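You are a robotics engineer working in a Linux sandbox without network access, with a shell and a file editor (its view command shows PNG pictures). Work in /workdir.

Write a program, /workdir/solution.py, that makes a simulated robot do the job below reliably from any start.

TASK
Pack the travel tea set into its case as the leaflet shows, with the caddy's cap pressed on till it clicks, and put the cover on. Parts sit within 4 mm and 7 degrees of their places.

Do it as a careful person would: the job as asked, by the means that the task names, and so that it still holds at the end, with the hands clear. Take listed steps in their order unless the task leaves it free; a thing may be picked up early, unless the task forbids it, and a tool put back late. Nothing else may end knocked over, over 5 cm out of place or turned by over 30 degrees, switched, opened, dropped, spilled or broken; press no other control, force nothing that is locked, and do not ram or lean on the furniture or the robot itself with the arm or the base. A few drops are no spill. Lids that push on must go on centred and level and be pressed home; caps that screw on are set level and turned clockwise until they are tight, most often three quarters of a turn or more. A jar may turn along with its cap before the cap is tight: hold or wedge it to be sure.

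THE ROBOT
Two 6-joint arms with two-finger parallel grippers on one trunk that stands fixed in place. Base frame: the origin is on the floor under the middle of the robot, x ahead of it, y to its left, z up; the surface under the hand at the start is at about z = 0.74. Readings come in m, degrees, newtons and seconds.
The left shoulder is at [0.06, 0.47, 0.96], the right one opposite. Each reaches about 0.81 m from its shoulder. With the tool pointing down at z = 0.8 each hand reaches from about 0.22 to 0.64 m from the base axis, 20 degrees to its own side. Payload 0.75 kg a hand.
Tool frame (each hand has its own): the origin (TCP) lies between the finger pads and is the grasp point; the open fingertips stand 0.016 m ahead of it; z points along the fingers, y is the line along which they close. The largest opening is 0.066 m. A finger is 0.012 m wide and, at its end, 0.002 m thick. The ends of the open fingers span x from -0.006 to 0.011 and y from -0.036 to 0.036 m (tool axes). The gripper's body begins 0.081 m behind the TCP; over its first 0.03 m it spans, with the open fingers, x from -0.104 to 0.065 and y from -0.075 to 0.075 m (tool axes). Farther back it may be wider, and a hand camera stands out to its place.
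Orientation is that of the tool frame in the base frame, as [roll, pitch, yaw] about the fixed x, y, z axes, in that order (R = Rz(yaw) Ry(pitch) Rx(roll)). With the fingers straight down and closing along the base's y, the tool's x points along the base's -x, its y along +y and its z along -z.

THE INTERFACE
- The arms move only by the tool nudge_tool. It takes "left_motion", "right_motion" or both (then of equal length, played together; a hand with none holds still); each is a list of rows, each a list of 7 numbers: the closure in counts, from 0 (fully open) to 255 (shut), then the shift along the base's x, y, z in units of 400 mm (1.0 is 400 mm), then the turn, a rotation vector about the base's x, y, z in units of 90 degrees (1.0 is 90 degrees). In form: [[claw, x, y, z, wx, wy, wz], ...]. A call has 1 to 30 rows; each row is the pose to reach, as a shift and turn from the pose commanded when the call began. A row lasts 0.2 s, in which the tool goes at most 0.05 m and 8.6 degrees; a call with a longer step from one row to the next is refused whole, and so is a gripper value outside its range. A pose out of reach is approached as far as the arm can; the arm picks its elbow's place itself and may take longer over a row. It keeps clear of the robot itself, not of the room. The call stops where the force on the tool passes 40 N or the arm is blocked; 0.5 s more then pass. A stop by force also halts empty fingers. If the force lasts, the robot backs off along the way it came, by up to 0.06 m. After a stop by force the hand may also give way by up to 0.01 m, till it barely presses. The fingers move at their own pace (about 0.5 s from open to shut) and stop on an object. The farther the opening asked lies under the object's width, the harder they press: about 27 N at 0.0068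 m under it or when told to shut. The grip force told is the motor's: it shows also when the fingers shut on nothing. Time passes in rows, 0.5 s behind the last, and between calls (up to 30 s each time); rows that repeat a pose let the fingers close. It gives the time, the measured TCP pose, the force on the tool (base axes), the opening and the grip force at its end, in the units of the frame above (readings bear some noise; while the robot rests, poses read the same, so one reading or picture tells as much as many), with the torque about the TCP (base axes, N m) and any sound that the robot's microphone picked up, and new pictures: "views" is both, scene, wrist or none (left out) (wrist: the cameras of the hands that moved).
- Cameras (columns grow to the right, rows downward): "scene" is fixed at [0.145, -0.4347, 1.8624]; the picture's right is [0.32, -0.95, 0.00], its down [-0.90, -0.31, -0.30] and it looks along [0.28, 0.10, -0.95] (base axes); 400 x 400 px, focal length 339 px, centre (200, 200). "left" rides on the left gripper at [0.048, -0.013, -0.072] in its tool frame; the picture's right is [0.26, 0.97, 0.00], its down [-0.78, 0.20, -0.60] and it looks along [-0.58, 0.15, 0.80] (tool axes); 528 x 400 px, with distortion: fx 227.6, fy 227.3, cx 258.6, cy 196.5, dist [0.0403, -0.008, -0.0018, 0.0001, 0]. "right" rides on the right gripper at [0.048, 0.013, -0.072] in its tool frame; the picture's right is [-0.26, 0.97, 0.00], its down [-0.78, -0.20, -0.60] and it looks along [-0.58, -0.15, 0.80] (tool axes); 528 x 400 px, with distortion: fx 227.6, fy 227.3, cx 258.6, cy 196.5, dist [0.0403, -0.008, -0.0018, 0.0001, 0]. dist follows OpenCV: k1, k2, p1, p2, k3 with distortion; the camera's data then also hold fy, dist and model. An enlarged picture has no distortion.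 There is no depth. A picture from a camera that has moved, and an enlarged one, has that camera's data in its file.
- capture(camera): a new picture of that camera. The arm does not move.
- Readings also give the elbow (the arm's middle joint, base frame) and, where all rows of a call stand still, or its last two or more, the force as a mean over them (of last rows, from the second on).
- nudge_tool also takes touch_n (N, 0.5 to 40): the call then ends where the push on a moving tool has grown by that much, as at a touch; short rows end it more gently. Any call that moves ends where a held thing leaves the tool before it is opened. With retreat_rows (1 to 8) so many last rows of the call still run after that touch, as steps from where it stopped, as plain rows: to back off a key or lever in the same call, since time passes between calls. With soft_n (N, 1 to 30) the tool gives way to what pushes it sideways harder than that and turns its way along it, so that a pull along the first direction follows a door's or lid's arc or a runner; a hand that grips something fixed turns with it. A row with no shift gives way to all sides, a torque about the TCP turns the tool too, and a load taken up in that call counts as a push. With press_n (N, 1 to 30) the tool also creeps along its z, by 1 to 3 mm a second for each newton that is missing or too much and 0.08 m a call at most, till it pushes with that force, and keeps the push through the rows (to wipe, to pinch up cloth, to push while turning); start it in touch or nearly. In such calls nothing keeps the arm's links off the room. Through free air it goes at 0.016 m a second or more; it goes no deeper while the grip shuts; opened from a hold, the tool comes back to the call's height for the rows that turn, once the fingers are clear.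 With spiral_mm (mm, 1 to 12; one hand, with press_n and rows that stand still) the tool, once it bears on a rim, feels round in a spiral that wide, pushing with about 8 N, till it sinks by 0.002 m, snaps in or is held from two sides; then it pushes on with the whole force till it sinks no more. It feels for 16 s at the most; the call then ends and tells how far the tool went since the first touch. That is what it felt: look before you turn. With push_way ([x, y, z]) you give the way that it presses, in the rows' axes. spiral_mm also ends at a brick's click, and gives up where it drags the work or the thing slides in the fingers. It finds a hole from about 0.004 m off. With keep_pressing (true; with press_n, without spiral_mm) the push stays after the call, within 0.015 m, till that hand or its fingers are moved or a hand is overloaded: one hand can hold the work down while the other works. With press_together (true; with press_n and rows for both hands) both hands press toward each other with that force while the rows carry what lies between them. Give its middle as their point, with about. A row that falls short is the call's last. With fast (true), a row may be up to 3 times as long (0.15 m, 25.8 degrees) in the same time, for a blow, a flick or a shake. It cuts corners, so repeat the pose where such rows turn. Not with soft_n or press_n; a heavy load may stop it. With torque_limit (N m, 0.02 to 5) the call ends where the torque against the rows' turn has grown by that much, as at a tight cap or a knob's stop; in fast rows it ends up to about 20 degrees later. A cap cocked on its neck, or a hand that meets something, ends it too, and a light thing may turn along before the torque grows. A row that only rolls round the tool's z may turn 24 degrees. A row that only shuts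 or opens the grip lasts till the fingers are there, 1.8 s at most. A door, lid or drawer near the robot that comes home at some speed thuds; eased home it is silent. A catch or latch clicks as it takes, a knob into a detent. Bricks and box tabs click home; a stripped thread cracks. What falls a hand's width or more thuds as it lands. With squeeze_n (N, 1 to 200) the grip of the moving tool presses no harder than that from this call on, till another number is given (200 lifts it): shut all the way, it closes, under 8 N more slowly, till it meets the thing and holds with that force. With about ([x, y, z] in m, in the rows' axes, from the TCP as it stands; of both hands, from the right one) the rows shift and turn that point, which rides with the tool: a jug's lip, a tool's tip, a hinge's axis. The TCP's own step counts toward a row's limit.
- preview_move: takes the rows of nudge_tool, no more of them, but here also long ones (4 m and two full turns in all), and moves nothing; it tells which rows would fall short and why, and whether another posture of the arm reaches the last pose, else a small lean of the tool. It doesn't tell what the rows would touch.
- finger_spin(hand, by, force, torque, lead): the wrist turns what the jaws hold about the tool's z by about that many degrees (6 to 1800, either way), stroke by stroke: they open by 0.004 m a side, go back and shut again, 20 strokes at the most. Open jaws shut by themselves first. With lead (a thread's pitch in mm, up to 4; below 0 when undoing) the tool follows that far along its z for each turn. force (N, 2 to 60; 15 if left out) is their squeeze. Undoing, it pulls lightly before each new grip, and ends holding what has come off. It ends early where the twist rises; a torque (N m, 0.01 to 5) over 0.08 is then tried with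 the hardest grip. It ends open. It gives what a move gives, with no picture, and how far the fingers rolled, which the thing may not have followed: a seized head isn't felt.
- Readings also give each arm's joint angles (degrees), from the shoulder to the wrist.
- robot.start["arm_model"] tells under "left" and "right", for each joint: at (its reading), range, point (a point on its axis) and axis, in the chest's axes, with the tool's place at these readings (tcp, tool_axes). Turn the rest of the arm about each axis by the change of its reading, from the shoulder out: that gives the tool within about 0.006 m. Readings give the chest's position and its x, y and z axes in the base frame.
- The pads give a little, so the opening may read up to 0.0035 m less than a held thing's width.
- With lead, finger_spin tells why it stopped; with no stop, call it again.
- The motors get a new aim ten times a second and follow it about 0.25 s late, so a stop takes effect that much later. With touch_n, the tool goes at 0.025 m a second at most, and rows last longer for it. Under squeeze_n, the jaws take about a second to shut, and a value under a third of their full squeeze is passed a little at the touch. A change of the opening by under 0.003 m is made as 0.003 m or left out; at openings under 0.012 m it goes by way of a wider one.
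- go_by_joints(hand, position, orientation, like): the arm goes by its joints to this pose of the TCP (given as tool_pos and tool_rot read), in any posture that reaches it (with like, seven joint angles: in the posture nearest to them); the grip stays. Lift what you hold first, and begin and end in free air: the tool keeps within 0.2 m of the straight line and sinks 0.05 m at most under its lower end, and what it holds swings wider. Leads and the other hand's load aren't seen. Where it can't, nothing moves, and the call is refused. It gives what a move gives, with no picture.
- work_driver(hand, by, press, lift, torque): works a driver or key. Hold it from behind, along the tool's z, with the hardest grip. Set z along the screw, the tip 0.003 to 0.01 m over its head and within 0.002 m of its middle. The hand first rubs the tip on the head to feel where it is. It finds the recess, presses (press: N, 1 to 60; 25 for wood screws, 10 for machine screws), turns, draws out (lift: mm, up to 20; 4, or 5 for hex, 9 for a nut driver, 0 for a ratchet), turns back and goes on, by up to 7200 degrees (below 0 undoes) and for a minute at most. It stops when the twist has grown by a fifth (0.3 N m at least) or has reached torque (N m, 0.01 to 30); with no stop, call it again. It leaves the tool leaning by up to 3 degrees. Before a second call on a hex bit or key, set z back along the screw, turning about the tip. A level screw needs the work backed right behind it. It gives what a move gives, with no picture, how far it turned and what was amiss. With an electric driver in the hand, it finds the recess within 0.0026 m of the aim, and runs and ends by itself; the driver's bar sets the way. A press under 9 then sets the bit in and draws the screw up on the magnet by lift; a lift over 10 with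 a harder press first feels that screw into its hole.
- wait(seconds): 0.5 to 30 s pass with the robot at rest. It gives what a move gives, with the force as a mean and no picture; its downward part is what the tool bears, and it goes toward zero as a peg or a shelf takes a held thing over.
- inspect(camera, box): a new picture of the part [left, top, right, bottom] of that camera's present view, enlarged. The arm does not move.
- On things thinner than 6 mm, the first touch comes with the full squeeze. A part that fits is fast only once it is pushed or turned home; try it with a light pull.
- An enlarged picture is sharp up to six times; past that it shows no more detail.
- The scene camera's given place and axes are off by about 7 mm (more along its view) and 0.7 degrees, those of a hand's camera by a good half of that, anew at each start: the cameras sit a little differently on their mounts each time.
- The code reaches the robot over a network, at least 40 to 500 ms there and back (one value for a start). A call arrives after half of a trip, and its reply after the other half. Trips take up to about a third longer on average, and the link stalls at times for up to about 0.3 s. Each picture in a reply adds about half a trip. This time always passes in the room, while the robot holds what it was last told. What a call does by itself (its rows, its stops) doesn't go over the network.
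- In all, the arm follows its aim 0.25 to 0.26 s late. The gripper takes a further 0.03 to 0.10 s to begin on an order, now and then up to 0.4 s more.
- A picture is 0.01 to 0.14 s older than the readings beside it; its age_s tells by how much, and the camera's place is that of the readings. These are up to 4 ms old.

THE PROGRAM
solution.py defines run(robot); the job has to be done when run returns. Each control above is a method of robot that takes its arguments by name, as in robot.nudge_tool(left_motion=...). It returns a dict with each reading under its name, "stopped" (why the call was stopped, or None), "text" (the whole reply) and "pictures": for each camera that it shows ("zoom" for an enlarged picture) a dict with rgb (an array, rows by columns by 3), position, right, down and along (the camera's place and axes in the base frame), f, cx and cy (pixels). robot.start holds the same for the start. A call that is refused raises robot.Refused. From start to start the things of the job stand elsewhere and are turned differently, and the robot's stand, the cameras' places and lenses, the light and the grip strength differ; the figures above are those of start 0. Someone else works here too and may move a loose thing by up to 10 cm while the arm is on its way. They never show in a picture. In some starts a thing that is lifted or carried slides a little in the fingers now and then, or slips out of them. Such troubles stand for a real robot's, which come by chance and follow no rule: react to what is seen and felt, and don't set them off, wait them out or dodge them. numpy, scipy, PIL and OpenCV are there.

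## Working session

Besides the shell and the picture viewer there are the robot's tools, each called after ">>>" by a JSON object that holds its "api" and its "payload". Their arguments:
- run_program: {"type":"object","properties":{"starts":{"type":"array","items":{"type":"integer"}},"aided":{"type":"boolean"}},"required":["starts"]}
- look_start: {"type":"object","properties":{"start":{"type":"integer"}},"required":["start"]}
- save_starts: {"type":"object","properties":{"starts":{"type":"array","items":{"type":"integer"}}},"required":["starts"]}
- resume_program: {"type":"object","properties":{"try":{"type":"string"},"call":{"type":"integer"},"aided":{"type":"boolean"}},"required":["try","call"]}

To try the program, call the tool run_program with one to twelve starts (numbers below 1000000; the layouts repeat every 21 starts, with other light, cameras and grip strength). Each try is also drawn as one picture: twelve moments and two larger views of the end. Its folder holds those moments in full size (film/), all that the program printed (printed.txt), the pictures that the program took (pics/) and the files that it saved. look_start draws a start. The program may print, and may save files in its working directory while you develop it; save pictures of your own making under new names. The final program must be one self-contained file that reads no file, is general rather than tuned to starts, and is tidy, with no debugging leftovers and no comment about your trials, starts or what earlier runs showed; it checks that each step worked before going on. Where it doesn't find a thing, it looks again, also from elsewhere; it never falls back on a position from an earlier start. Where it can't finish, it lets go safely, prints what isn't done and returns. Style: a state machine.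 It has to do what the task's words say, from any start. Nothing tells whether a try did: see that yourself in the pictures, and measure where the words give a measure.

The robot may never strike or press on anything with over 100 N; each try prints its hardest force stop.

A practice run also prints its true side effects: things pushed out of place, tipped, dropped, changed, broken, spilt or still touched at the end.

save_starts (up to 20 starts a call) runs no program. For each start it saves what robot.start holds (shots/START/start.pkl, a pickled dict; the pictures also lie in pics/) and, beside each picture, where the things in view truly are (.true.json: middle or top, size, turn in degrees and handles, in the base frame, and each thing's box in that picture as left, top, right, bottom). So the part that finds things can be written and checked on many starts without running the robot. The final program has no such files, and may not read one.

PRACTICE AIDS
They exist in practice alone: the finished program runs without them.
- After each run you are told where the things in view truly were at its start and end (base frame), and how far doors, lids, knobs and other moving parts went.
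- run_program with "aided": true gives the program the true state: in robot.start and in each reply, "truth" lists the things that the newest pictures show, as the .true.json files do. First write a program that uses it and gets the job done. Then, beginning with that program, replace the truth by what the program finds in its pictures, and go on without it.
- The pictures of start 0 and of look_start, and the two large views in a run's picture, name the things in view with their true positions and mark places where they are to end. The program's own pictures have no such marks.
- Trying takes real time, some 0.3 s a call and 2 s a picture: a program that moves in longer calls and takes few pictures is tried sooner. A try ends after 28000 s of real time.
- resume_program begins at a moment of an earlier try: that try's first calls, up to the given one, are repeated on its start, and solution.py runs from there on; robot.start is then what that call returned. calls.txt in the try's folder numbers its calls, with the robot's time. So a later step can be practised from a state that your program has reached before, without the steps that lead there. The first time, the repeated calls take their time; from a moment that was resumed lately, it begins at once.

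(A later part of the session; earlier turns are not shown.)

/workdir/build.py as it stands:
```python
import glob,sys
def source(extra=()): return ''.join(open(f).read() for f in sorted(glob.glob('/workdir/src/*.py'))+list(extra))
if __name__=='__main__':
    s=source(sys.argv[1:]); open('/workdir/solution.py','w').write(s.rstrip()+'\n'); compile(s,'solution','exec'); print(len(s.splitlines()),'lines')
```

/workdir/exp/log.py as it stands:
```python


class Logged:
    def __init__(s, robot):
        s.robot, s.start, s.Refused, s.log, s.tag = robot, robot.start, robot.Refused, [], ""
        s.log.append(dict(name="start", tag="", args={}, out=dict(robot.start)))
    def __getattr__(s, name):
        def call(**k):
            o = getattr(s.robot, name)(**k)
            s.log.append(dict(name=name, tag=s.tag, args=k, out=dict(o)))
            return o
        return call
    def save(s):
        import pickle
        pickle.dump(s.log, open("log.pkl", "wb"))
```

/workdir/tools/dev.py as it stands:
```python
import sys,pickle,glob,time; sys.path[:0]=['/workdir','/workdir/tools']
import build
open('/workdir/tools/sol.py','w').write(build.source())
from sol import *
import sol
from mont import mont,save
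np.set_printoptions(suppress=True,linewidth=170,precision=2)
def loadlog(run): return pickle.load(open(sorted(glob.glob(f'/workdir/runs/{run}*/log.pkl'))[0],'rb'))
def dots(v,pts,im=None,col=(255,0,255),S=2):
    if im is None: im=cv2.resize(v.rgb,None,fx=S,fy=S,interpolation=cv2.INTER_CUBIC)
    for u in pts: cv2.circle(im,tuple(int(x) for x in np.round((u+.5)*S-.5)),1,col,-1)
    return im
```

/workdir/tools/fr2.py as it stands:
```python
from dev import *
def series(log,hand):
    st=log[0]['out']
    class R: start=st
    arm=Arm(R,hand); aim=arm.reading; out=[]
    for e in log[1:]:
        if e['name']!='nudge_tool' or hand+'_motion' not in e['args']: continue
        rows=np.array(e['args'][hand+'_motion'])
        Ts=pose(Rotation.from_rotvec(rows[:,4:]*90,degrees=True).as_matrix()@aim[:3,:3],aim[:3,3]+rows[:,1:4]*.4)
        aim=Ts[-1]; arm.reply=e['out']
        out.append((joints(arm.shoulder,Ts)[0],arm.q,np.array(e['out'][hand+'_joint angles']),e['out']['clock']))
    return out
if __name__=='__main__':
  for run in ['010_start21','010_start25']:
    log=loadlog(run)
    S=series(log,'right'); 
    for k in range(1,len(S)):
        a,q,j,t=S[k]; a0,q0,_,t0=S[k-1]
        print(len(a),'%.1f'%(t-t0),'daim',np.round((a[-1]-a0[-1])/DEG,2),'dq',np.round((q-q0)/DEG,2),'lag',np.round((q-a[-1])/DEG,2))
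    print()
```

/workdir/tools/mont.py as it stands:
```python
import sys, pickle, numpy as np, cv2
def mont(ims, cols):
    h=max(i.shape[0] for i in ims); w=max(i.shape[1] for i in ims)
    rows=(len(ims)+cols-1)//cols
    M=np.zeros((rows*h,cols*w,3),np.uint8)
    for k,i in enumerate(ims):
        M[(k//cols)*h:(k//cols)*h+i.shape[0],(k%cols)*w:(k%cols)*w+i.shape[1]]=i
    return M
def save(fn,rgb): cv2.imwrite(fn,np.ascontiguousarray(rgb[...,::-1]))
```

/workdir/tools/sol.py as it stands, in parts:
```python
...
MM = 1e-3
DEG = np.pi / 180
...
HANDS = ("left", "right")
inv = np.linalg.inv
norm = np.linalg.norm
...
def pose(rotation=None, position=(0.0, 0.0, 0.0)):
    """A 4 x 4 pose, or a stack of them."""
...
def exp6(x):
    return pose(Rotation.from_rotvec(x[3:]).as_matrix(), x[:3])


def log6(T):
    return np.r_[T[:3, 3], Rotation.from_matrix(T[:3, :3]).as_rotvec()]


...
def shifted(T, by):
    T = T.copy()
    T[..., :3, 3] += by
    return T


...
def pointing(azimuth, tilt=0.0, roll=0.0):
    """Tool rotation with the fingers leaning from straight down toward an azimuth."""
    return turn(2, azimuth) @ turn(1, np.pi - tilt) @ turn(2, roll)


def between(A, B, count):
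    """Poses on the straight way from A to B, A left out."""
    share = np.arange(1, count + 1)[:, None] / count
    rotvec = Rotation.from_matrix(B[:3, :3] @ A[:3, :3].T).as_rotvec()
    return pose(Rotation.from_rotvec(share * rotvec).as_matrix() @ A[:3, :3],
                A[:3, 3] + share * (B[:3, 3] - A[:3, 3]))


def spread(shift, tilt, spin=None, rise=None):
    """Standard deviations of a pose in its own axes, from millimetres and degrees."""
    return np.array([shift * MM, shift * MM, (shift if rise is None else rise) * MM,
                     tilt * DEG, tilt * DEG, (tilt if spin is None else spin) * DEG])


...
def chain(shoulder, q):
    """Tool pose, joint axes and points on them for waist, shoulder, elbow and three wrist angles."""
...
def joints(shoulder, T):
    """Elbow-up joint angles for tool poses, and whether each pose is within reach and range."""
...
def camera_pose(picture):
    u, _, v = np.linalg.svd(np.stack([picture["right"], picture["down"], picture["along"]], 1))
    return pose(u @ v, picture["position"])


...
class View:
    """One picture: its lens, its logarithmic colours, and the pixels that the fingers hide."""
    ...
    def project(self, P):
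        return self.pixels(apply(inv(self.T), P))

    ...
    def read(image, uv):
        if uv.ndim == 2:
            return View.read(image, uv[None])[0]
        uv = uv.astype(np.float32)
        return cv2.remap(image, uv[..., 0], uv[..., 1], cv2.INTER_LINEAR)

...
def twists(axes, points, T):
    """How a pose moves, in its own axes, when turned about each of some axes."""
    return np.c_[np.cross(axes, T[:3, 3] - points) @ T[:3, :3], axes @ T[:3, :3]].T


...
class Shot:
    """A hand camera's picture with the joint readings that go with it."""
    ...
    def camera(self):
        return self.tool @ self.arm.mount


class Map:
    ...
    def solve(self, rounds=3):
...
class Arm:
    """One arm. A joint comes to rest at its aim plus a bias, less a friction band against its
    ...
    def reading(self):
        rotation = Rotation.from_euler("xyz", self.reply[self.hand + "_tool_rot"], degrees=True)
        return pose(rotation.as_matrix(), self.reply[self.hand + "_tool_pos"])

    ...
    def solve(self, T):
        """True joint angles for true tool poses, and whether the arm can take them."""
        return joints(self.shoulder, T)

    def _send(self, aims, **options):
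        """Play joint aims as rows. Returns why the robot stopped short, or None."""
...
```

>>> {"api": "run_program", "payload": {"starts": [21]}}

```text
start 21: the program ran to its end; ended at 153 s after 103 calls; force stops 0; side effects: none; picture: runs/012_start21/film.png
truly, at the start (base frame, m): fitted tea case middle [0.482, -0.362, 0.753], turned -105.0 degrees; clay brewing pot middle [0.676, 0.064, 0.763], turned 24.0 degrees; sharing pitcher middle [0.581, 0.1, 0.778], turned -126.0 degrees; sealed travel caddy middle [0.598, -0.131, 0.779], turned 46.0 degrees; tasting cup middle [0.433, -0.103, 0.765], turned 92.0 degrees; tasting cup middle [0.42, 0.062, 0.765], turned -90.0 degrees; tasting cup middle [0.313, -0.139, 0.765], turned -67.0 degrees; tasting cup middle [0.42, -0.03, 0.765], turned -90.0 degrees; steel infuser middle [0.5, -0.122, 0.766], turned -90.0 degrees; clay pot lid middle [0.5, 0.062, 0.761], turned -90.0 degrees; bamboo tea scoop middle [0.323, 0.012, 0.755], turned -25.0 degrees; bamboo case cover middle [0.473, -0.697, 0.8], turned 178.0 degrees; travel caddy cap middle [0.497, -0.012, 0.756], turned -4.0 degrees; tea ware board middle [0.46, -0.03, 0.744], turned -90.0 degrees; checked towel middle [0.394, 0.3, 0.762], its own corners [[0.302, 0.399, 0.771], [0.302, 0.193, 0.774], [0.489, 0.206, 0.746], [0.5, 0.417, 0.746]], 36% lying open
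truly, at the end (base frame, m): fitted tea case middle [0.482, -0.362, 0.753], turned -105.0 degrees; clay brewing pot middle [0.676, 0.064, 0.763], turned 24.0 degrees; sharing pitcher middle [0.581, 0.1, 0.778], turned -126.0 degrees; sealed travel caddy middle [0.598, -0.131, 0.779], turned 46.0 degrees; tasting cup middle [0.433, -0.103, 0.765], turned 92.0 degrees; tasting cup middle [0.42, 0.062, 0.765], turned -90.0 degrees; tasting cup middle [0.313, -0.139, 0.765], turned -67.0 degrees; tasting cup middle [0.42, -0.03, 0.765], turned -90.0 degrees; steel infuser middle [0.5, -0.122, 0.766], turned -90.0 degrees; clay pot lid middle [0.5, 0.062, 0.761], turned -90.0 degrees; bamboo tea scoop middle [0.323, 0.012, 0.755], turned -25.0 degrees; bamboo case cover middle [0.473, -0.697, 0.8], turned 178.0 degrees; travel caddy cap middle [0.497, -0.012, 0.756], turned -4.0 degrees; tea ware board middle [0.46, -0.03, 0.744], turned -90.0 degrees; checked towel middle [0.394, 0.3, 0.762], its own corners [[0.302, 0.399, 0.771], [0.302, 0.193, 0.774], [0.489, 0.206, 0.746], [0.5, 0.417, 0.746]], 36% lying open
0
[[ 0  0  0  0  3  3  4  5  6  7  7  9  9 11 11 13]
 [ 0  0  0  0  1  1  2  2  2  2  2  2  2  2  2  3]
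 [ 0  1  1  1  1  1  1  1  1  1  2  2  2  2  3  3]
 [ 0  1  1  1  1  1  1  1  1  1  1  2  2  2  2  2]
 [ 0  0  0  0  2  2  2  2  2  1  1  0  0 -2 -2 -2]
 [ 0  0  2  2  3  3  3  3  3  3  3  3  3  3  3  3]]
1
[[ 0  0  0  0  1  1  1  1  1  1  1  1  1  1  1  1]
 [ 0  1  1  2  2  6  6  7  7  8 12 12 14 14 14 17]
 [ 0  0  1  3  4  4  4  4  5  5  5  5  5  5  5  5]
 [ 0  0  0  0  0  0  0  0  0  0  0  0  0  0  0  0]
 [ 0  0 -1 -3 -4 -2 -2 -3 -3 -5 -2 -3 -3 -3 -3 -2]
 [ 0  0  1  1  1  1  1  1  1  1  1  1  1  1  1  1]]
2
[[ 0  0  1  1  1  1  1  1  1  2  2  2  2  2  2  2]
 [ 0  0  1  1  1  1  1  1  1  1  1  1  1  1  1  1]
 [ 0  1  2  5  7  8  8 10 10 12 12 13 15 15 17 17]
 [ 0  1  1  1  1  1  1  1  1  1  1  1  1  1  1  1]
 [ 0  0  0 -1 -3 -3 -3 -3 -3 -3 -2 -2 -3 -3 -3 -2]
 [ 0  1  1  1  1  1  1  1  1  1  1  1  1  1  1  1]]
3
[[ 0  0  0  0  0  1  1  1  1  1  1  1  1  1  1  1]
 [ 0  0  1  1  1  1  1  1  1  1  2  2  2  2  2  2]
 [ 0  1  2  3  3  3  3  3  3  4  4  4  4  4  4  4]
 [ 0  0  5  5  5  8  8  8  8 12 12 12 13 13 18 18]
 [ 0  0  0  0  0  0  0  0  0  1  1  1 -1 -1  0  0]
 [ 0  0  1  1  1  1  1  1  1  1  1  1  1  1  1  1]]
4
[[ 0  0  0  0  0  0  0  1  1  1  1  1  1  1  1  1]
 [ 0  0  1  1  2  2  2  2  2  3  3  3  3  3  3  3]
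 [ 0  0  0  0  0  0  0  0  0  0  0  0  0  0  0  0]
 [ 0  0  0  0  0  0  0  0  0  0  0  0  0  0  0  0]
 [ 0  2  4  5  8  8  8  8  8 13 13 13 13 13 20 20]
 [ 0  0  0  0  0  0  1  1  1  1  1  1  1  2  2  2]]
5
[[ 0  0  0  0  0  0  0  0  0  0  1  1  1  1  1  1]
 [ 0  1  1  1  1  1  1  2  2  2  2  2  2  2  2  2]
 [ 0  1  1  1  2  2  2  2  2  2  3  3  3  3  3  3]
 [ 0  0  0  0  0  0  0  0  0  0  0  1  1  1  1  1]
 [ 0  0  0  0  0  0  0  0  1  1  1  1  1  1  1  0]
 [ 0  0  0  0  0  0  0  0  7  7  7  7  7  7  7 12]]
```

```bash
cd /workdir; cat > exp/creep.py <<'EOF'

def jpath(arm, T):
    a, b = arm.q + arm.offset, arm.solve(T)[0]
    n = int(np.abs(b - a).max() / (5 * DEG)) + 2
    return a + (b - a) * (0.5 - 0.5 * np.cos(np.pi * np.arange(1, n + 1) / n))[:, None]
def run(robot):
    a = Arm(robot, "right")
    T = pose(pointing(30 * DEG, 0), [0.42, -0.25, 0.92])
    a._send(jpath(a, T))
    np.set_printoptions(suppress=True, linewidth=200, precision=1)
    q0 = a.aim
    for name, pre in (("jump", [-3, -3]), ("ramp", [-3, -3, -2, -1]), ("slow", [-3, -3, -2, -1, -.5, -.25])):
      for d in ([0, 0, 0, 1, 0, 0], [0, 0, 0, 0, 1, 1], [1, 1, -1, 0, 0, 0]):
        Q = []
        for k in range(12):
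            q = q0 + np.array(d) * k * 0.1 * DEG
            a._send(np.array([q + p * DEG * np.array([1, 1, -1, 1, 1, 1]) for p in pre] + [q] * 4)); Q.append(np.delete(a.reply["right_joint angles"], 2) - q / DEG)
        print(name, d, np.std(Q, 0).round(2).tolist(), np.mean(Q, 0).round(2).tolist())
        if name == "jump": print(np.round(np.array(Q).T * 10).astype(int))
EOF
python build.py exp/creep.py
```

```text
665 lines
```

>>> {"api": "run_program", "payload": {"starts": [21]}}

```text
start 21: the program ran to its end; ended at 268 s after 109 calls; force stops 0; side effects: none; picture: runs/013_start21/film.png
truly, at the start (base frame, m): fitted tea case middle [0.482, -0.362, 0.753], turned -105.0 degrees; clay brewing pot middle [0.676, 0.064, 0.763], turned 24.0 degrees; sharing pitcher middle [0.581, 0.1, 0.778], turned -126.0 degrees; sealed travel caddy middle [0.598, -0.131, 0.779], turned 46.0 degrees; tasting cup middle [0.433, -0.103, 0.765], turned 92.0 degrees; tasting cup middle [0.42, 0.062, 0.765], turned -90.0 degrees; tasting cup middle [0.313, -0.139, 0.765], turned -67.0 degrees; tasting cup middle [0.42, -0.03, 0.765], turned -90.0 degrees; steel infuser middle [0.5, -0.122, 0.766], turned -90.0 degrees; clay pot lid middle [0.5, 0.062, 0.761], turned -90.0 degrees; bamboo tea scoop middle [0.323, 0.012, 0.755], turned -25.0 degrees; bamboo case cover middle [0.473, -0.697, 0.8], turned 178.0 degrees; travel caddy cap middle [0.497, -0.012, 0.756], turned -4.0 degrees; tea ware board middle [0.46, -0.03, 0.744], turned -90.0 degrees; checked towel middle [0.394, 0.3, 0.762], its own corners [[0.302, 0.399, 0.771], [0.302, 0.193, 0.774], [0.489, 0.206, 0.746], [0.5, 0.417, 0.746]], 36% lying open
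truly, at the end (base frame, m): fitted tea case middle [0.482, -0.362, 0.753], turned -105.0 degrees; clay brewing pot middle [0.676, 0.064, 0.763], turned 24.0 degrees; sharing pitcher middle [0.581, 0.1, 0.778], turned -126.0 degrees; sealed travel caddy middle [0.598, -0.131, 0.779], turned 46.0 degrees; tasting cup middle [0.433, -0.103, 0.765], turned 92.0 degrees; tasting cup middle [0.42, 0.062, 0.765], turned -90.0 degrees; tasting cup middle [0.313, -0.139, 0.765], turned -67.0 degrees; tasting cup middle [0.42, -0.03, 0.765], turned -90.0 degrees; steel infuser middle [0.5, -0.122, 0.766], turned -90.0 degrees; clay pot lid middle [0.5, 0.062, 0.761], turned -90.0 degrees; bamboo tea scoop middle [0.323, 0.012, 0.755], turned -25.0 degrees; bamboo case cover middle [0.473, -0.697, 0.8], turned 178.0 degrees; travel caddy cap middle [0.497, -0.012, 0.756], turned -4.0 degrees; tea ware board middle [0.46, -0.03, 0.744], turned -90.0 degrees; travel tea set leaflet middle [0.767, -0.347, 0.873], turned -89.0 degrees; checked towel middle [0.394, 0.3, 0.762], its own corners [[0.302, 0.399, 0.771], [0.302, 0.193, 0.774], [0.489, 0.206, 0.746], [0.5, 0.417, 0.746]], 36% lying open
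jump [0, 0, 0, 1, 0, 0] [0.14, 0.1, 0.15, 0.13, 0.12, 0.18] [-0.39, -0.49, 1.1, 0.39, -0.19, -0.73]
[[ -2  -5  -4  -6  -6  -3  -2  -3  -3  -3  -3  -5]
 [ -6  -6  -6  -6  -4  -7  -7  -4  -5  -5  -4  -5]
 [ 13  12  11  12   8  11  12   8  11   9  11  11]
 [  3   5   3   5   4   2   4   2   3   6   4   6]
 [ -4  -3  -3  -3  -1  -2  -1   0  -2  -1  -2  -4]
 [ -6  -9  -7 -10  -9  -5  -7  -6  -5  -6  -5 -10]]
jump [0, 0, 0, 0, 1, 1] [0.09, 0.08, 0.12, 0.09, 0.14, 0.14] [-0.37, -0.57, 1.24, 0.48, -0.23, -0.76]
[[ -4  -4  -4  -3  -2  -2  -4  -4  -3  -3  -4  -5]
 [ -6  -6  -7  -7  -4  -7  -6  -6  -6  -6  -6  -7]
 [ 11  11  14  14  11  12  13  11  11  12  12  14]
 [  3   4   4   6   4   4   6   5   6   5   5   5]
 [  0  -1  -4  -4  -3  -4  -4  -3  -1  -1  -3  -3]
 [ -9  -8  -9  -6  -6  -6  -7  -6 -10  -6  -8  -8]]
jump [1, 1, -1, 0, 0, 0] [0.08, 0.12, 0.18, 0.09, 0.18, 0.17] [-0.38, -0.5, 1.1, 0.47, -0.21, -0.76]
[[ -2  -4  -3  -4  -4  -3  -3  -5  -4  -3  -4  -4]
 [ -8  -6  -5  -6  -6  -5  -4  -6  -7  -4  -4  -5]
 [ 13  12   8  11  10  12  10  12  12   8   8  13]
 [  5   6   4   5   6   4   3   6   4   5   4   4]
 [ -4  -3   1  -4  -1  -3  -2  -4  -3   0  -1  -5]
 [ -8  -8  -5  -8  -9  -5  -5 -10  -7  -9  -6  -9]]
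ramp [0, 0, 0, 1, 0, 0] [0.05, 0.08, 0.1, 0.08, 0.1, 0.16] [-0.43, -0.47, 1.19, 0.48, -0.3, -0.68]
ramp [0, 0, 0, 0, 1, 1] [0.07, 0.08, 0.12, 0.08, 0.17, 0.16] [-0.42, -0.5, 1.2, 0.48, -0.31, -0.58]
ramp [1, 1, -1, 0, 0, 0] [0.08, 0.11, 0.14, 0.1, 0.14, 0.12] [-0.36, -0.48, 1.17, 0.43, -0.25, -0.59]
slow [0, 0, 0, 1, 0, 0] [0.09, 0.1, 0.13, 0.15, 0.13, 0.17] [-0.42, -0.55, 1.34, 0.52, -0.49, -0.66]
slow [0, 0, 0, 0, 1, 1] [0.09, 0.08, 0.11, 0.12, 0.1, 0.14] [-0.4, -0.56, 1.31, 0.55, -0.45, -0.54]
slow [1, 1, -1, 0, 0, 0] [0.1, 0.09, 0.12, 0.12, 0.15, 0.16] [-0.4, -0.56, 1.35, 0.56, -0.45, -0.58]
```

```bash
cd /workdir/tools; cat > fr5.py <<'EOF'
from dev import *
import re
t=open('/workdir/runs/013_start21/printed.txt').read()
M=[np.array([[int(x) for x in re.findall(r'-?\d+',l)] for l in b.split('\n')]) for b in re.findall(r'\[\[.*?\]\]',t,re.S)]
sh=np.array([.06,-.47,.96]); log=loadlog('011')
class R: start=log[0]['out']
sh=Arm(R,'right').shoulder
q0=joints(sh,pose(pointing(30*DEG,0),[.42,-.25,.92]))[0]; T0=chain(sh,q0)[0]
E=np.concatenate([m.T for m in M])*.1*DEG; E-=E.mean(0)
X=np.array([log6(inv(T0)@chain(sh,q0+e)[0]) for e in E]); X[:,:3]*=1e3; X[:,3:]/=DEG
print(X.std(0)); print(np.corrcoef(X.T)); print(X.T[:,:24].round(1))
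EOF
python fr5.py
```

```text
[0.57 0.74 0.61 0.11 0.11 0.12]
[[ 1.    0.19  0.27 -0.11  0.31 -0.17]
 [ 0.19  1.   -0.04 -0.2   0.04 -0.14]
 [ 0.27 -0.04  1.   -0.03  0.33  0.12]
 [-0.11 -0.2  -0.03  1.    0.19  0.08]
 [ 0.31  0.04  0.33  0.19  1.    0.07]
 [-0.17 -0.14  0.12  0.08  0.07  1.  ]]
[[ 0.4  0.2 -0.4  0.2 -1.2 -0.1  0.8 -0.8  0.1 -0.6  0.1 -0.6  0.7  0.3  0.8  0.9 -0.2 -0.2  0.4 -0.4  0.4  0.9  0.2  1.2]
 [ 0.7 -0.8 -0.7 -1.6 -1.9 -0.3  1.  -0.3 -0.   1.   0.3 -0.5 -0.8 -0.4 -0.5  0.9  1.   1.   0.2 -0.1  0.9  0.6 -0.1 -0.9]
 [ 0.6  0.2 -0.3  0.2 -0.3 -1.1 -0.6 -0.3  0.4 -0.6  1.1  0.4 -0.3 -0.3  0.4  0.4  1.1 -0.6  0.6 -0.3 -0.3  0.2  0.2  0.4]
 [ 0.1 -0.1  0.1 -0.1  0.   0.2  0.   0.2  0.1 -0.1  0.  -0.1  0.1  0.   0.  -0.1  0.   0.  -0.1 -0.1 -0.1 -0.  -0.1 -0. ]
 [-0.  -0.  -0.1 -0.  -0.  -0.1  0.1  0.1  0.1 -0.   0.2 -0.1  0.2  0.1 -0.  -0.   0.1 -0.2 -0.  -0.1  0.1  0.2 -0.   0.1]
 [-0.1 -0.   0.  -0.   0.1  0.1 -0.1 -0.   0.1  0.1  0.2 -0.1 -0.2 -0.  -0.1  0.1 -0.  -0.   0.1  0.2 -0.3  0.1 -0.   0.1]]
```

```bash
cd /workdir; cat > exp/creep.py <<'EOF'

def jpath(arm, T):
    a, b = arm.q + arm.offset, arm.solve(T)[0]
    n = int(np.abs(b - a).max() / (5 * DEG)) + 2
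    return a + (b - a) * (0.5 - 0.5 * np.cos(np.pi * np.arange(1, n + 1) / n))[:, None]
def run(robot):
    a = Arm(robot, "right")
    T = pose(pointing(30 * DEG, 0), [0.42, -0.25, 0.92])
    a._send(jpath(a, T))
    np.set_printoptions(suppress=True, linewidth=200, precision=1)
    for name, d in (("same", np.zeros(6)), ("x", [.3e-3, 0, 0, 0, 0, 0]), ("z", [0, 0, .3e-3, 0, 0, 0]), ("yaw", [0, 0, 0, 0, 0, .1 * DEG])):
        Q = []
        for k in range(16):
            D = exp6(np.array(d) * k); G = pose(D[:3, :3] @ T[:3, :3], T[:3, 3] + D[:3, 3]); q = a.solve(G)[0]
            a._send(np.array([q + p * DEG * np.array([1, 1, -1, 1, 1, 1]) for p in [-3, -3, -2, -1]] + [q] * 4))
            Q.append(np.r_[(a.reading - G)[:3, 3] * 1e4, Rotation.from_matrix(a.reading[:3, :3] @ G[:3, :3].T).as_rotvec(degrees=True) * 10])
        print(name); print(np.round(np.array(Q).T).astype(int))
EOF
python build.py exp/creep.py
```

```text
663 lines
```

>>> {"api": "run_program", "payload": {"starts": [21]}}

```text
start 21: the program ran to its end; ended at 160 s after 65 calls; force stops 0; side effects: none; picture: runs/014_start21/film.png
truly, at the start (base frame, m): fitted tea case middle [0.482, -0.362, 0.753], turned -105.0 degrees; clay brewing pot middle [0.676, 0.064, 0.763], turned 24.0 degrees; sharing pitcher middle [0.581, 0.1, 0.778], turned -126.0 degrees; sealed travel caddy middle [0.598, -0.131, 0.779], turned 46.0 degrees; tasting cup middle [0.433, -0.103, 0.765], turned 92.0 degrees; tasting cup middle [0.42, 0.062, 0.765], turned -90.0 degrees; tasting cup middle [0.313, -0.139, 0.765], turned -67.0 degrees; tasting cup middle [0.42, -0.03, 0.765], turned -90.0 degrees; steel infuser middle [0.5, -0.122, 0.766], turned -90.0 degrees; clay pot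 lid middle [0.5, 0.062, 0.761], turned -90.0 degrees; bamboo tea scoop middle [0.323, 0.012, 0.755], turned -25.0 degrees; bamboo case cover middle [0.473, -0.697, 0.8], turned 178.0 degrees; travel caddy cap middle [0.497, -0.012, 0.756], turned -4.0 degrees; tea ware board middle [0.46, -0.03, 0.744], turned -90.0 degrees; checked towel middle [0.394, 0.3, 0.762], its own corners [[0.302, 0.399, 0.771], [0.302, 0.193, 0.774], [0.489, 0.206, 0.746], [0.5, 0.417, 0.746]], 36% lying open
truly, at the end (base frame, m): fitted tea case middle [0.482, -0.362, 0.753], turned -105.0 degrees; clay brewing pot middle [0.676, 0.064, 0.763], turned 24.0 degrees; sharing pitcher middle [0.581, 0.1, 0.778], turned -126.0 degrees; sealed travel caddy middle [0.598, -0.131, 0.779], turned 46.0 degrees; tasting cup middle [0.433, -0.103, 0.765], turned 92.0 degrees; tasting cup middle [0.42, 0.062, 0.765], turned -90.0 degrees; tasting cup middle [0.313, -0.139, 0.765], turned -67.0 degrees; tasting cup middle [0.42, -0.03, 0.765], turned -90.0 degrees; steel infuser middle [0.5, -0.122, 0.766], turned -90.0 degrees; clay pot lid middle [0.5, 0.062, 0.761], turned -90.0 degrees; bamboo tea scoop middle [0.323, 0.012, 0.755], turned -25.0 degrees; bamboo case cover middle [0.473, -0.697, 0.8], turned 178.0 degrees; travel caddy cap middle [0.497, -0.012, 0.756], turned -4.0 degrees; tea ware board middle [0.46, -0.03, 0.744], turned -90.0 degrees; travel tea set leaflet middle [0.767, -0.347, 0.873], turned -89.0 degrees; checked towel middle [0.394, 0.3, 0.762], its own corners [[0.302, 0.399, 0.771], [0.302, 0.193, 0.774], [0.489, 0.206, 0.746], [0.5, 0.417, 0.746]], 36% lying open
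same
[[-38 -39 -35 -34 -26 -31 -27 -24 -31 -34 -37 -29 -31 -31 -28 -37]
 [-48 -50 -55 -42 -51 -45 -49 -47 -40 -45 -49 -34 -49 -53 -55 -51]
 [-15 -13 -19  -6  -9 -11 -11 -19 -12 -14 -16 -13 -10 -15 -15 -16]
 [  2   2   2   3   0   1   2   1   1   1   0   1   2   1   2   1]
 [  7   6   6   6   6   5   5   5   5   4   6   5   6   5   5   5]
 [  0   0   1   1   0   0   0   0   1   0   2  -1   0   0   1   3]]
x
[[-29 -32 -30 -23 -31 -30 -34 -33 -30 -34 -39 -28 -26 -27 -31 -33]
 [-47 -41 -51 -51 -49 -51 -48 -54 -32 -43 -35 -51 -51 -49 -43 -45]
 [-13 -11 -12 -14  -9 -17 -13 -12 -13 -14  -8 -13 -12 -10 -17 -15]
 [  3   1   0   2   0   1   1   3   3   1   2   2   3   2   1   2]
 [  4   4   4   6   7   5   4   6   5   5   7   6   5   3   5   5]
 [  0  -1   0   0   2   2   3   0   1   1   0   0   0   1  -1   3]]
z
[[-34 -32 -29 -36 -36 -30 -29 -30 -35 -30 -35 -32 -29 -27 -35 -28]
 [-52 -48 -47 -53 -41 -39 -49 -52 -61 -49 -44 -45 -42 -49 -46 -48]
 [-11 -18 -13 -15 -16 -10 -13 -16 -13 -13  -8 -12 -13 -12 -13 -10]
 [  1   1   1   3   4   2   0   2   3   3   1   1   2   0   2   2]
 [  5   6   5   5   6   4   6   5   5   5   5   5   6   6   6   3]
 [  3   1   0   0   0  -1   1   1  -1   2   1   0  -1   1   3   1]]
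yaw
[[-33 -30 -31 -26 -30 -31 -37 -31 -36 -33 -27 -32 -34 -35 -32 -30]
 [-42 -50 -44 -48 -44 -46 -50 -42 -45 -44 -46 -46 -47 -49 -50 -55]
 [-19 -14 -10  -9 -13 -13 -15 -16 -16 -16 -16 -20 -14 -15 -10 -18]
 [  0   4   1   1   0   4   2   2   2   3   1   1   2   2   2   2]
 [  4   3   5   4   6   6   6   7   5   4   5   5   6   6   6   6]
 [  3   1  -1  -1  -1   0  -1  -1  -1   0  -1   0  -1   0   0   0]]
```

```bash
cd /workdir/tools; cat > fr6.py <<'EOF'
from dev import *
from fr2 import series
from scipy.optimize import least_squares
def pred(sh,S,x,mode):
    out=[]
    for k in range(1,len(S)):
        A=S[k][0]; q=S[k-1][1].copy()
        T=chain(sh,A)[0]; T=shifted(T,x[:3]*MM)@exp6(np.r_[0,0,0,x[3:6]*DEG]); A=joints(sh,T)[0]
        if mode>=1:
            Tt,ax,pt=chain(sh,A); com=Tt[:,:3,3]-0.12*Tt[:,:3,2]
            tq=(np.cross(com[:,None]-pt,[0,0,-1.])*ax).sum(-1)
            A=A+tq*np.array([0,x[12],x[13],x[14],x[14],0])*DEG
        for a in A: q=np.clip(q,a-x[6:12]*DEG,a+x[6:12]*DEG)
        e=log6(inv(chain(sh,q)[0])@chain(sh,S[k][1])[0]); out.append(np.r_[e[:3]*1e3/.5,e[3:]/DEG/.12])
    return np.array(out)
for s in range(21,32,2):
    log=loadlog(f'010_start{s}')
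    for hand in HANDS:
        class R: start=log[0]['out']
        arm=Arm(R,hand); S=series(log,hand)
        for mode in (0,1):
            x0=np.r_[np.zeros(6),.3,.6,.45,.15,.1,.2,0,0,0]
            r=least_squares(lambda x:np.r_[pred(arm.shoulder,S,x,mode).ravel(),(x-x0)*.1],x0,loss='soft_l1',max_nfev=12)
            E=pred(arm.shoulder,S,r.x,mode)
            print(s,hand[0],mode,r.x.round(2),'rms',(E.std(0)*[.5,.5,.5,.12,.12,.12]).round(2))
        print('   start',log[0]['out'][hand+'_tool_rot'],log[0]['out'][hand+'_tool_pos'], log6(inv(arm.reading)@pose(pointing(0)))[3:]/DEG)
EOF
python fr6.py | sed 's/  */ /g; s/\[ /[/g'
```

```text
21 l 0 [1.9 -0.96 0.68 1.14 -0.26 -0.03 0.24 0.81 0.62 0.16 1.24 0.32 0. 0. 0. ] rms [1.79 2.21 2.8 0.63 0.69 0.1 ]
21 l 1 [-1.04 0.62 15.19 1.36 -0.71 -0. 0.24 0.7 0.42 0.05 -0.46 0.27 2.93 2.47 5.89] rms [0.54 0.43 0.79 0.14 0.23 0.12]
 start [178.7, -0.7, 179.7] [0.288, 0.0168, 1.0358] [1.3 -0.7 -0.31]
21 r 0 [-0.56 -0.42 -3.55 -0.37 -0.02 -0. 0.45 0.87 0.67 0.27 0.42 0.35 0. 0. 0. ] rms [1.08 1.28 2.61 0.84 0.42 0.15]
21 r 1 [-0.2 -0.02 6.36 -0.53 -0.85 -0.01 0.38 0.63 0.4 0.11 0.03 0.32 2.49 1.55 2.43] rms [0.43 0.53 0.7 0.15 0.15 0.11]
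 start [-179.4, -0.9, -179.9] [0.3549, -0.2828, 1.0712] [-0.6 -0.9 0.1]
23 l 0 [1.05 2.12 -4.07 -0.54 0.09 -0.03 0.39 0.91 0.74 0.2 0.52 0.41 0. 0. 0. ] rms [1.42 1.04 3.02 0.74 0.57 0.22]
23 l 1 [0.85 2.15 7.67 -0.51 -1.1 -0.02 0.39 0.7 0.43 0.1 0.13 0.29 3.12 0.53 1.35] rms [0.81 0.6 0.61 0.14 0.12 0.12]
 start [-179.4, -1.4, -180.0] [0.3869, 0.6225, 0.9638] [-0.6 -1.4 0.01]
23 r 0 [-0.26 -0.76 -1.91 -0.09 0.02 -0.07 0.36 0.75 0.56 0.36 0.17 0.34 0. 0. 0. ] rms [1.23 1.14 2.9 0.68 0.47 0.22]
23 r 1 [-0.33 -0.46 9.08 -0.38 -1.17 -0.08 0.32 0.64 0.46 0.1 -0.25 0.32 2.75 2.24 4.88] rms [0.52 0.71 0.92 0.13 0.12 0.17]
 start [-179.7, -1.2, -179.9] [0.4292, -0.369, 1.0705] [-0.3 -1.2 0.1]
25 l 0 [1.66 -0.8 1.12 0.75 -0.75 0.03 0.35 1.3 0.42 0.13 0.91 0.39 0. 0. 0. ] rms [1.33 1.35 4.01 0.41 0.75 0.12]
25 l 1 [-0.24 0.3 9.64 0.77 -1.04 0.04 0.38 0.69 0.39 0.11 0.08 0.35 3.01 1.07 4.57] rms [0.82 0.68 0.61 0.12 0.2 0.14]
 start [179.3, -0.9, 179.9] [0.397, 0.2295, 1.0288] [0.7 -0.9 -0.11]
25 r 0 [0.15 -0.09 -0.01 -0.72 0.4 0.08 0.32 0.73 0.4 0.4 0.03 0.38 0. 0. 0. ] rms [1.37 1.09 2.73 0.71 0.47 0.19]
25 r 1 [-0.11 0.3 9.48 -1.04 -0.93 0. 0.27 0.64 0.38 0.07 0.03 0.32 2.73 1.21 3.03] rms [0.78 0.59 0.88 0.12 0.16 0.13]
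 start [-179.1, -0.8, -179.7] [0.3317, -0.1197, 1.0107] [-0.9 -0.8 0.31]
27 l 0 [0.03 -0.13 -1. 0.69 -0.76 0.01 0.34 1.34 0.87 0.08 1.03 0.26 0. 0. 0. ] rms [1.49 1.7 3.54 0.55 0.71 0.12]
27 l 1 [-1.97 1.16 9.51 0.73 -1.11 0.04 0.35 0.66 0.45 0.04 -0.01 0.22 3.74 0.15 6.6 ] rms [0.61 0.54 1.05 0.09 0.16 0.13]
 start [179.3, -0.9, -180.0] [0.3446, 0.2382, 1.0863] [0.7 -0.9 -0.01]
27 r 0 [0.63 -1.09 2.12 -0.92 0.22 0.06 0.29 0.87 0.64 0.42 0.18 0.4 0. 0. 0. ] rms [1.43 1.34 2.4 0.73 0.41 0.2 ]
27 r 1 [0.22 0.03 11.56 -1.33 -0.83 0. 0.29 0.67 0.41 0.06 0.04 0.37 2.61 1.52 5.39] rms [0.63 0.41 0.72 0.1 0.19 0.11]
 start [-178.9, -0.8, -179.6] [0.3473, -0.0531, 0.9875] [-1.1 -0.8 0.41]
29 l 0 [0.76 -0.72 -0.51 0.79 -0.73 0.06 0.3 1.21 0.66 0.08 0.93 0.35 0. 0. 0. ] rms [1.12 1.43 3.64 0.54 0.66 0.16]
29 l 1 [0.16 -0.3 8.3 0.79 -0.91 0.07 0.32 0.67 0.45 0.09 0.08 0.32 2.75 1.14 2.56] rms [0.78 0.55 0.83 0.13 0.16 0.14]
 start [179.2, -1.0, 179.8] [0.359, 0.2136, 1.0156] [0.8 -1. -0.21]
29 r 0 [0.95 0.36 0.21 -0.79 0.02 0.06 0.39 0.79 0.68 0.3 0.22 0.34 0. 0. 0. ] rms [1.03 1.36 2.63 0.84 0.44 0.14]
29 r 1 [0.95 0.98 12.11 -0.99 -1.04 0.01 0.37 0.64 0.48 0.12 -0.3 0.3 2.82 2.15 0.01] rms [0.57 0.43 0.93 0.12 0.12 0.13]
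 start [-179.1, -1.0, -179.7] [0.3936, -0.1355, 0.9545] [-0.9 -1. 0.31]
31 l 0 [0.44 0.45 -1.01 1.14 -0.28 -0.07 0.3 0.93 0.74 0.14 1.18 0.36 0. 0. 0. ] rms [1.53 1.66 2.84 0.62 0.69 0.15]
31 l 1 [0.18 0.57 10.54 1.2 -0.77 -0.05 0.31 0.74 0.53 0.11 0.13 0.32 2.33 2.04 1.14] rms [0.61 0.47 0.9 0.11 0.18 0.13]
 start [178.9, -0.7, 179.8] [0.284, 0.0535, 1.0724] [1.1 -0.7 -0.21]
31 r 0 [0.72 -0.18 -2.52 -0.46 0.21 0.07 0.39 0.87 0.75 0.39 0.3 0.32 0. 0. 0. ] rms [1.45 1.39 2.4 0.77 0.45 0.22]
31 r 1 [0.96 0.38 7. -0.71 -0.97 0.01 0.32 0.6 0.38 0.07 0.03 0.25 2.53 1.52 0.47] rms [0.34 0.46 0.85 0.13 0.18 0.15]
 start [-179.3, -0.9, -179.8] [0.352, -0.2245, 1.0004] [-0.7 -0.9 0.21]
```

```bash
cd /workdir
cat > src/e_arm.py <<'EOF'
# ---------------------------------------------------------------- moving an arm

OPEN = 0.066
FRICTION = np.array([0.33, 0.66, 0.43, 0.1, 0.08, 0.3]) * DEG
SAG = np.array([2.75, 1.5, 3.0]) * DEG
SCATTER = spread(0.5, 0.12)


class Arm:
    """One arm. It rests off its aim by a pose offset, by its sag, and by a friction band against
    each joint's last motion. A Kalman filter learns the three, and every row makes up for them."""

    def __init__(self, robot, hand):
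        self.robot, self.hand, self.reply = robot, hand, robot.start
        start = robot.start
        self.shoulder = (np.array(start["chest position"])
                         + np.array(start["arm_model"][hand]["point"][1]) @ np.array(start["chest axes"]))
        self.side = 1 if hand == "left" else -1
        self.given_mount = inv(self.reading) @ camera_pose(start["pictures"][hand])
        self.mount, self.offset = self.given_mount, np.zeros(6)
        self.lag = np.r_[np.zeros(6), FRICTION, SAG]
        self.lag_doubt = np.diag(np.r_[spread(3, 1.0), 0.2 * FRICTION + 0.02 * DEG, 0.3 * SAG] ** 2)
        self.aim = self.q - self._slopes(self.q, np.zeros(6))[0] @ self.lag
        self.claw, self.heard = 0.0, ""

    @property
    def reading(self):
        rotation = Rotation.from_euler("xyz", self.reply[self.hand + "_tool_rot"], degrees=True)
        return pose(rotation.as_matrix(), self.reply[self.hand + "_tool_pos"])

    @property
    def q(self):
        return joints(self.shoulder, self.reading)[0]

    @property
    def tool(self):
        """Where the tool truly is."""
        return chain(self.shoulder, self.q + self.offset)[0]

    @property
    def width(self):
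        return self.reply[self.hand + "_grip_width"]

    def solve(self, T):
        """True joint angles for true tool poses, and whether the arm can take them."""
        return joints(self.shoulder, T)

    def _slopes(self, q, way):
        """How the joints' lag depends on the filter's state, and on a change of the tool's pose."""
        T, axes, points = chain(self.shoulder, q)
        by_pose = inv(twists(axes, points, T))
        lever = np.cross(axes, T[:3, 3] - 0.12 * T[:3, 2] - points)[:, 2]
        sag = -lever[:, None] * np.eye(4)[[3, 0, 1, 2, 2, 3], :3]
        return np.c_[by_pose[:, :3] @ T[:3, :3].T, by_pose[:, 3:], -np.diag(way), sag], by_pose

    def unsettle(self, shift, tilt, rise=None):
        """Let the filter doubt its pose offset by so many millimetres and degrees more."""
        self.lag_doubt[:6, :6] += np.diag(spread(shift, tilt, rise=rise) ** 2)

    def _send(self, aims, **options):
        """Play joint aims as rows. Returns why the robot stopped short, or None."""
        targets, last = [], chain(self.shoulder, self.aim)[0]
        for T in chain(self.shoulder, aims)[0]:
            step = log6(inv(last) @ T)
            targets += list(between(last, T, int(max(norm(step[:3]) / 0.048, norm(step[3:]) / (8.2 * DEG))) + 1))
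            last = T
        for batch in np.array_split(np.array(targets), (len(targets) + 20) // 21):
            base = chain(self.shoulder, self.aim)[0]
            rotvec = Rotation.from_matrix(batch[:, :3, :3] @ base[:3, :3].T).as_rotvec(degrees=True)
            rows = np.c_[np.full(len(batch), self.claw), (batch[:, :3, 3] - base[:3, 3]) / 0.4, rotvec / 90]
            self.reply = self.robot.nudge_tool(**{self.hand + "_motion": rows.tolist()}, **options)
            self.aim = joints(self.shoulder, batch[-1])[0]
            self.heard += self.reply["text"]
            if self.reply["stopped"]:
                self.aim = self.q - self._slopes(self.q, np.zeros(6))[0] @ self.lag
                self.unsettle(5, 1.0)
                return self.reply["stopped"]
        return None

    def follow(self, path, free=True, **options):
        """Go through true joint angles, one row each. Only moves in free air teach the filter."""
        here, way, aims, before = self.q, np.zeros(6), [], self.reading
        for q in np.asarray(path) - self.offset:
            moves = np.abs(q - here) > 0.05 * DEG
            way, here = np.where(moves, np.sign(q - here), way), np.where(moves, q, here)
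            slopes, by_pose = self._slopes(here, way)
            aims.append(here - slopes @ self.lag)
        stopped = self._send(np.array(aims + aims[-1:] * 2), **options)
        travel = min(norm(log6(inv(before) @ self.reading) * [1, 1, 1, 0.2, 0.2, 0.2]), 0.3)
        self.unsettle(0.1 + 3 * travel, 0.02 + 0.6 * travel)
        if free and not stopped and way.any():
            H, by_pose = slopes[way != 0], by_pose[way != 0]
            noise = by_pose * SCATTER ** 2 @ by_pose.T + (0.04 * DEG) ** 2 * np.eye(len(H))
            gain = self.lag_doubt @ H.T @ inv(H @ self.lag_doubt @ H.T + noise)
            self.lag = self.lag + gain @ ((self.q - self.aim)[way != 0] - H @ self.lag)
            self.lag_doubt -= gain @ H @ self.lag_doubt
        return stopped

    def straight(self, T, step=0.012, **options):
        """Go along a straight line to a true tool pose."""
        way = log6(inv(self.tool) @ T)
        count = int(max(norm(way[:3]) / step, norm(way[3:]) / (5 * DEG))) + 1
        return self.follow(self.solve(between(self.tool, T, count))[0], **options)

    def settle(self, T, within=0.9 * MM, tries=4):
        """Go to a true tool pose, and try again while it is missed."""
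        for _ in range(tries):
            stopped = self.straight(T)
            miss = log6(inv(self.tool) @ T)
            if stopped or (norm(miss[:3]) < within and norm(miss[3:]) < 0.6 * DEG):
                break
        return stopped

    def grip(self, width, **options):
        """Open the fingers to a width, or shut them (width 0), with the joints relaxed."""
        self.claw = float(np.clip(255 * (1 - width / OPEN), 0, 255))
        return self._send(np.array([self.q - self._slopes(self.q, np.zeros(6))[0] @ self.lag] * 4), **options)

    def look(self):
        """A new picture from this hand's camera."""
        view = View(self.robot.capture(camera=self.hand)["pictures"][self.hand])
        return self.shot(view)

    def shot(self, view):
        q = joints(self.shoulder, view.T @ inv(self.given_mount))[0]
        shot = Shot(self, view, q, self.width)
        view.T = shot.camera
        return shot


EOF
cat > exp/survey.py <<'EOF'

SURVEY = {
    "left": [(0.33, 0.25, 1.03, 0, -10), (0.44, 0.26, 1.00, -20, -20), (0.52, 0.30, 0.97, -10, 5),
             (0.44, 0.24, 0.99, 55, -5), (0.50, 0.12, 0.96, -38, 12), (0.35, 0.09, 1.00, -52, -10),
             (0.44, 0.22, 0.98, -115, -5)],
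    "right": [(0.33, -0.22, 1.03, 0, -10), (0.42, -0.23, 1.00, 30, -20), (0.34, -0.09, 1.00, 52, -10),
              (0.48, -0.12, 0.96, 40, 12), (0.43, -0.25, 0.98, 115, -5), (0.43, -0.28, 1.01, -50, -5),
              (0.34, -0.54, 1.07, 0, -10), (0.46, -0.58, 1.03, -20, -15)]}
def jpath(arm, T):
    a, b = arm.q + arm.offset, arm.solve(T)[0]
    n = int(np.abs(b - a).max() / (5 * DEG)) + 2
    return a + (b - a) * (0.5 - 0.5 * np.cos(np.pi * np.arange(1, n + 1) / n))[:, None]
def run(robot):
    robot = Logged(robot)
    arms = [Arm(robot, h) for h in HANDS]
    park = lambda a: pose(pointing(a.side * 45 * DEG), a.shoulder + [0.21, a.side * 0.21, 0.08])
    R = []
    def go(a, T):
        a.follow(jpath(a, T)); e = [norm((a.tool - T)[:3, 3])]
        for i in range(2): a.straight(shifted(T, [0, 0, -0.012 * i])); e.append(norm((a.tool - shifted(T, [0, 0, -0.012 * i]))[:3, 3]))
        R.append(e)
    for a in arms: a.follow(jpath(a, park(a)))
    scene = View(robot.capture(camera="scene")["pictures"]["scene"])
    for x, y in itertools.product((0.39, 0.62), (0.27, 0.03, -0.21, -0.45, -0.69)):
        uv = scene.project(np.array(list(itertools.product((x - .15, x + .15), (y - .15, y + .15), (.74, .8)))))
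        c, h = uv.mean(0), np.ptp(uv, axis=0).max() / 2
        b = np.clip(np.r_[c - h, c + h], 0, 400).round().astype(int)
        if min(b[2:] - b[:2]) > 20: robot.inspect(camera="scene", box=b.tolist())
    for a in arms:
        for x, y, z, az, tilt in SURVEY[a.hand]:
            go(a, pose(pointing(az * DEG, tilt * DEG), [x, y, z])); a.look()
        a.follow(jpath(a, park(a)))
    print(np.round(np.median(R, 0) * 1e3, 1), np.round(np.max(R, 0) * 1e3, 1))
    robot.save()
EOF
python build.py exp/log.py exp/survey.py
```

```text
703 lines
```

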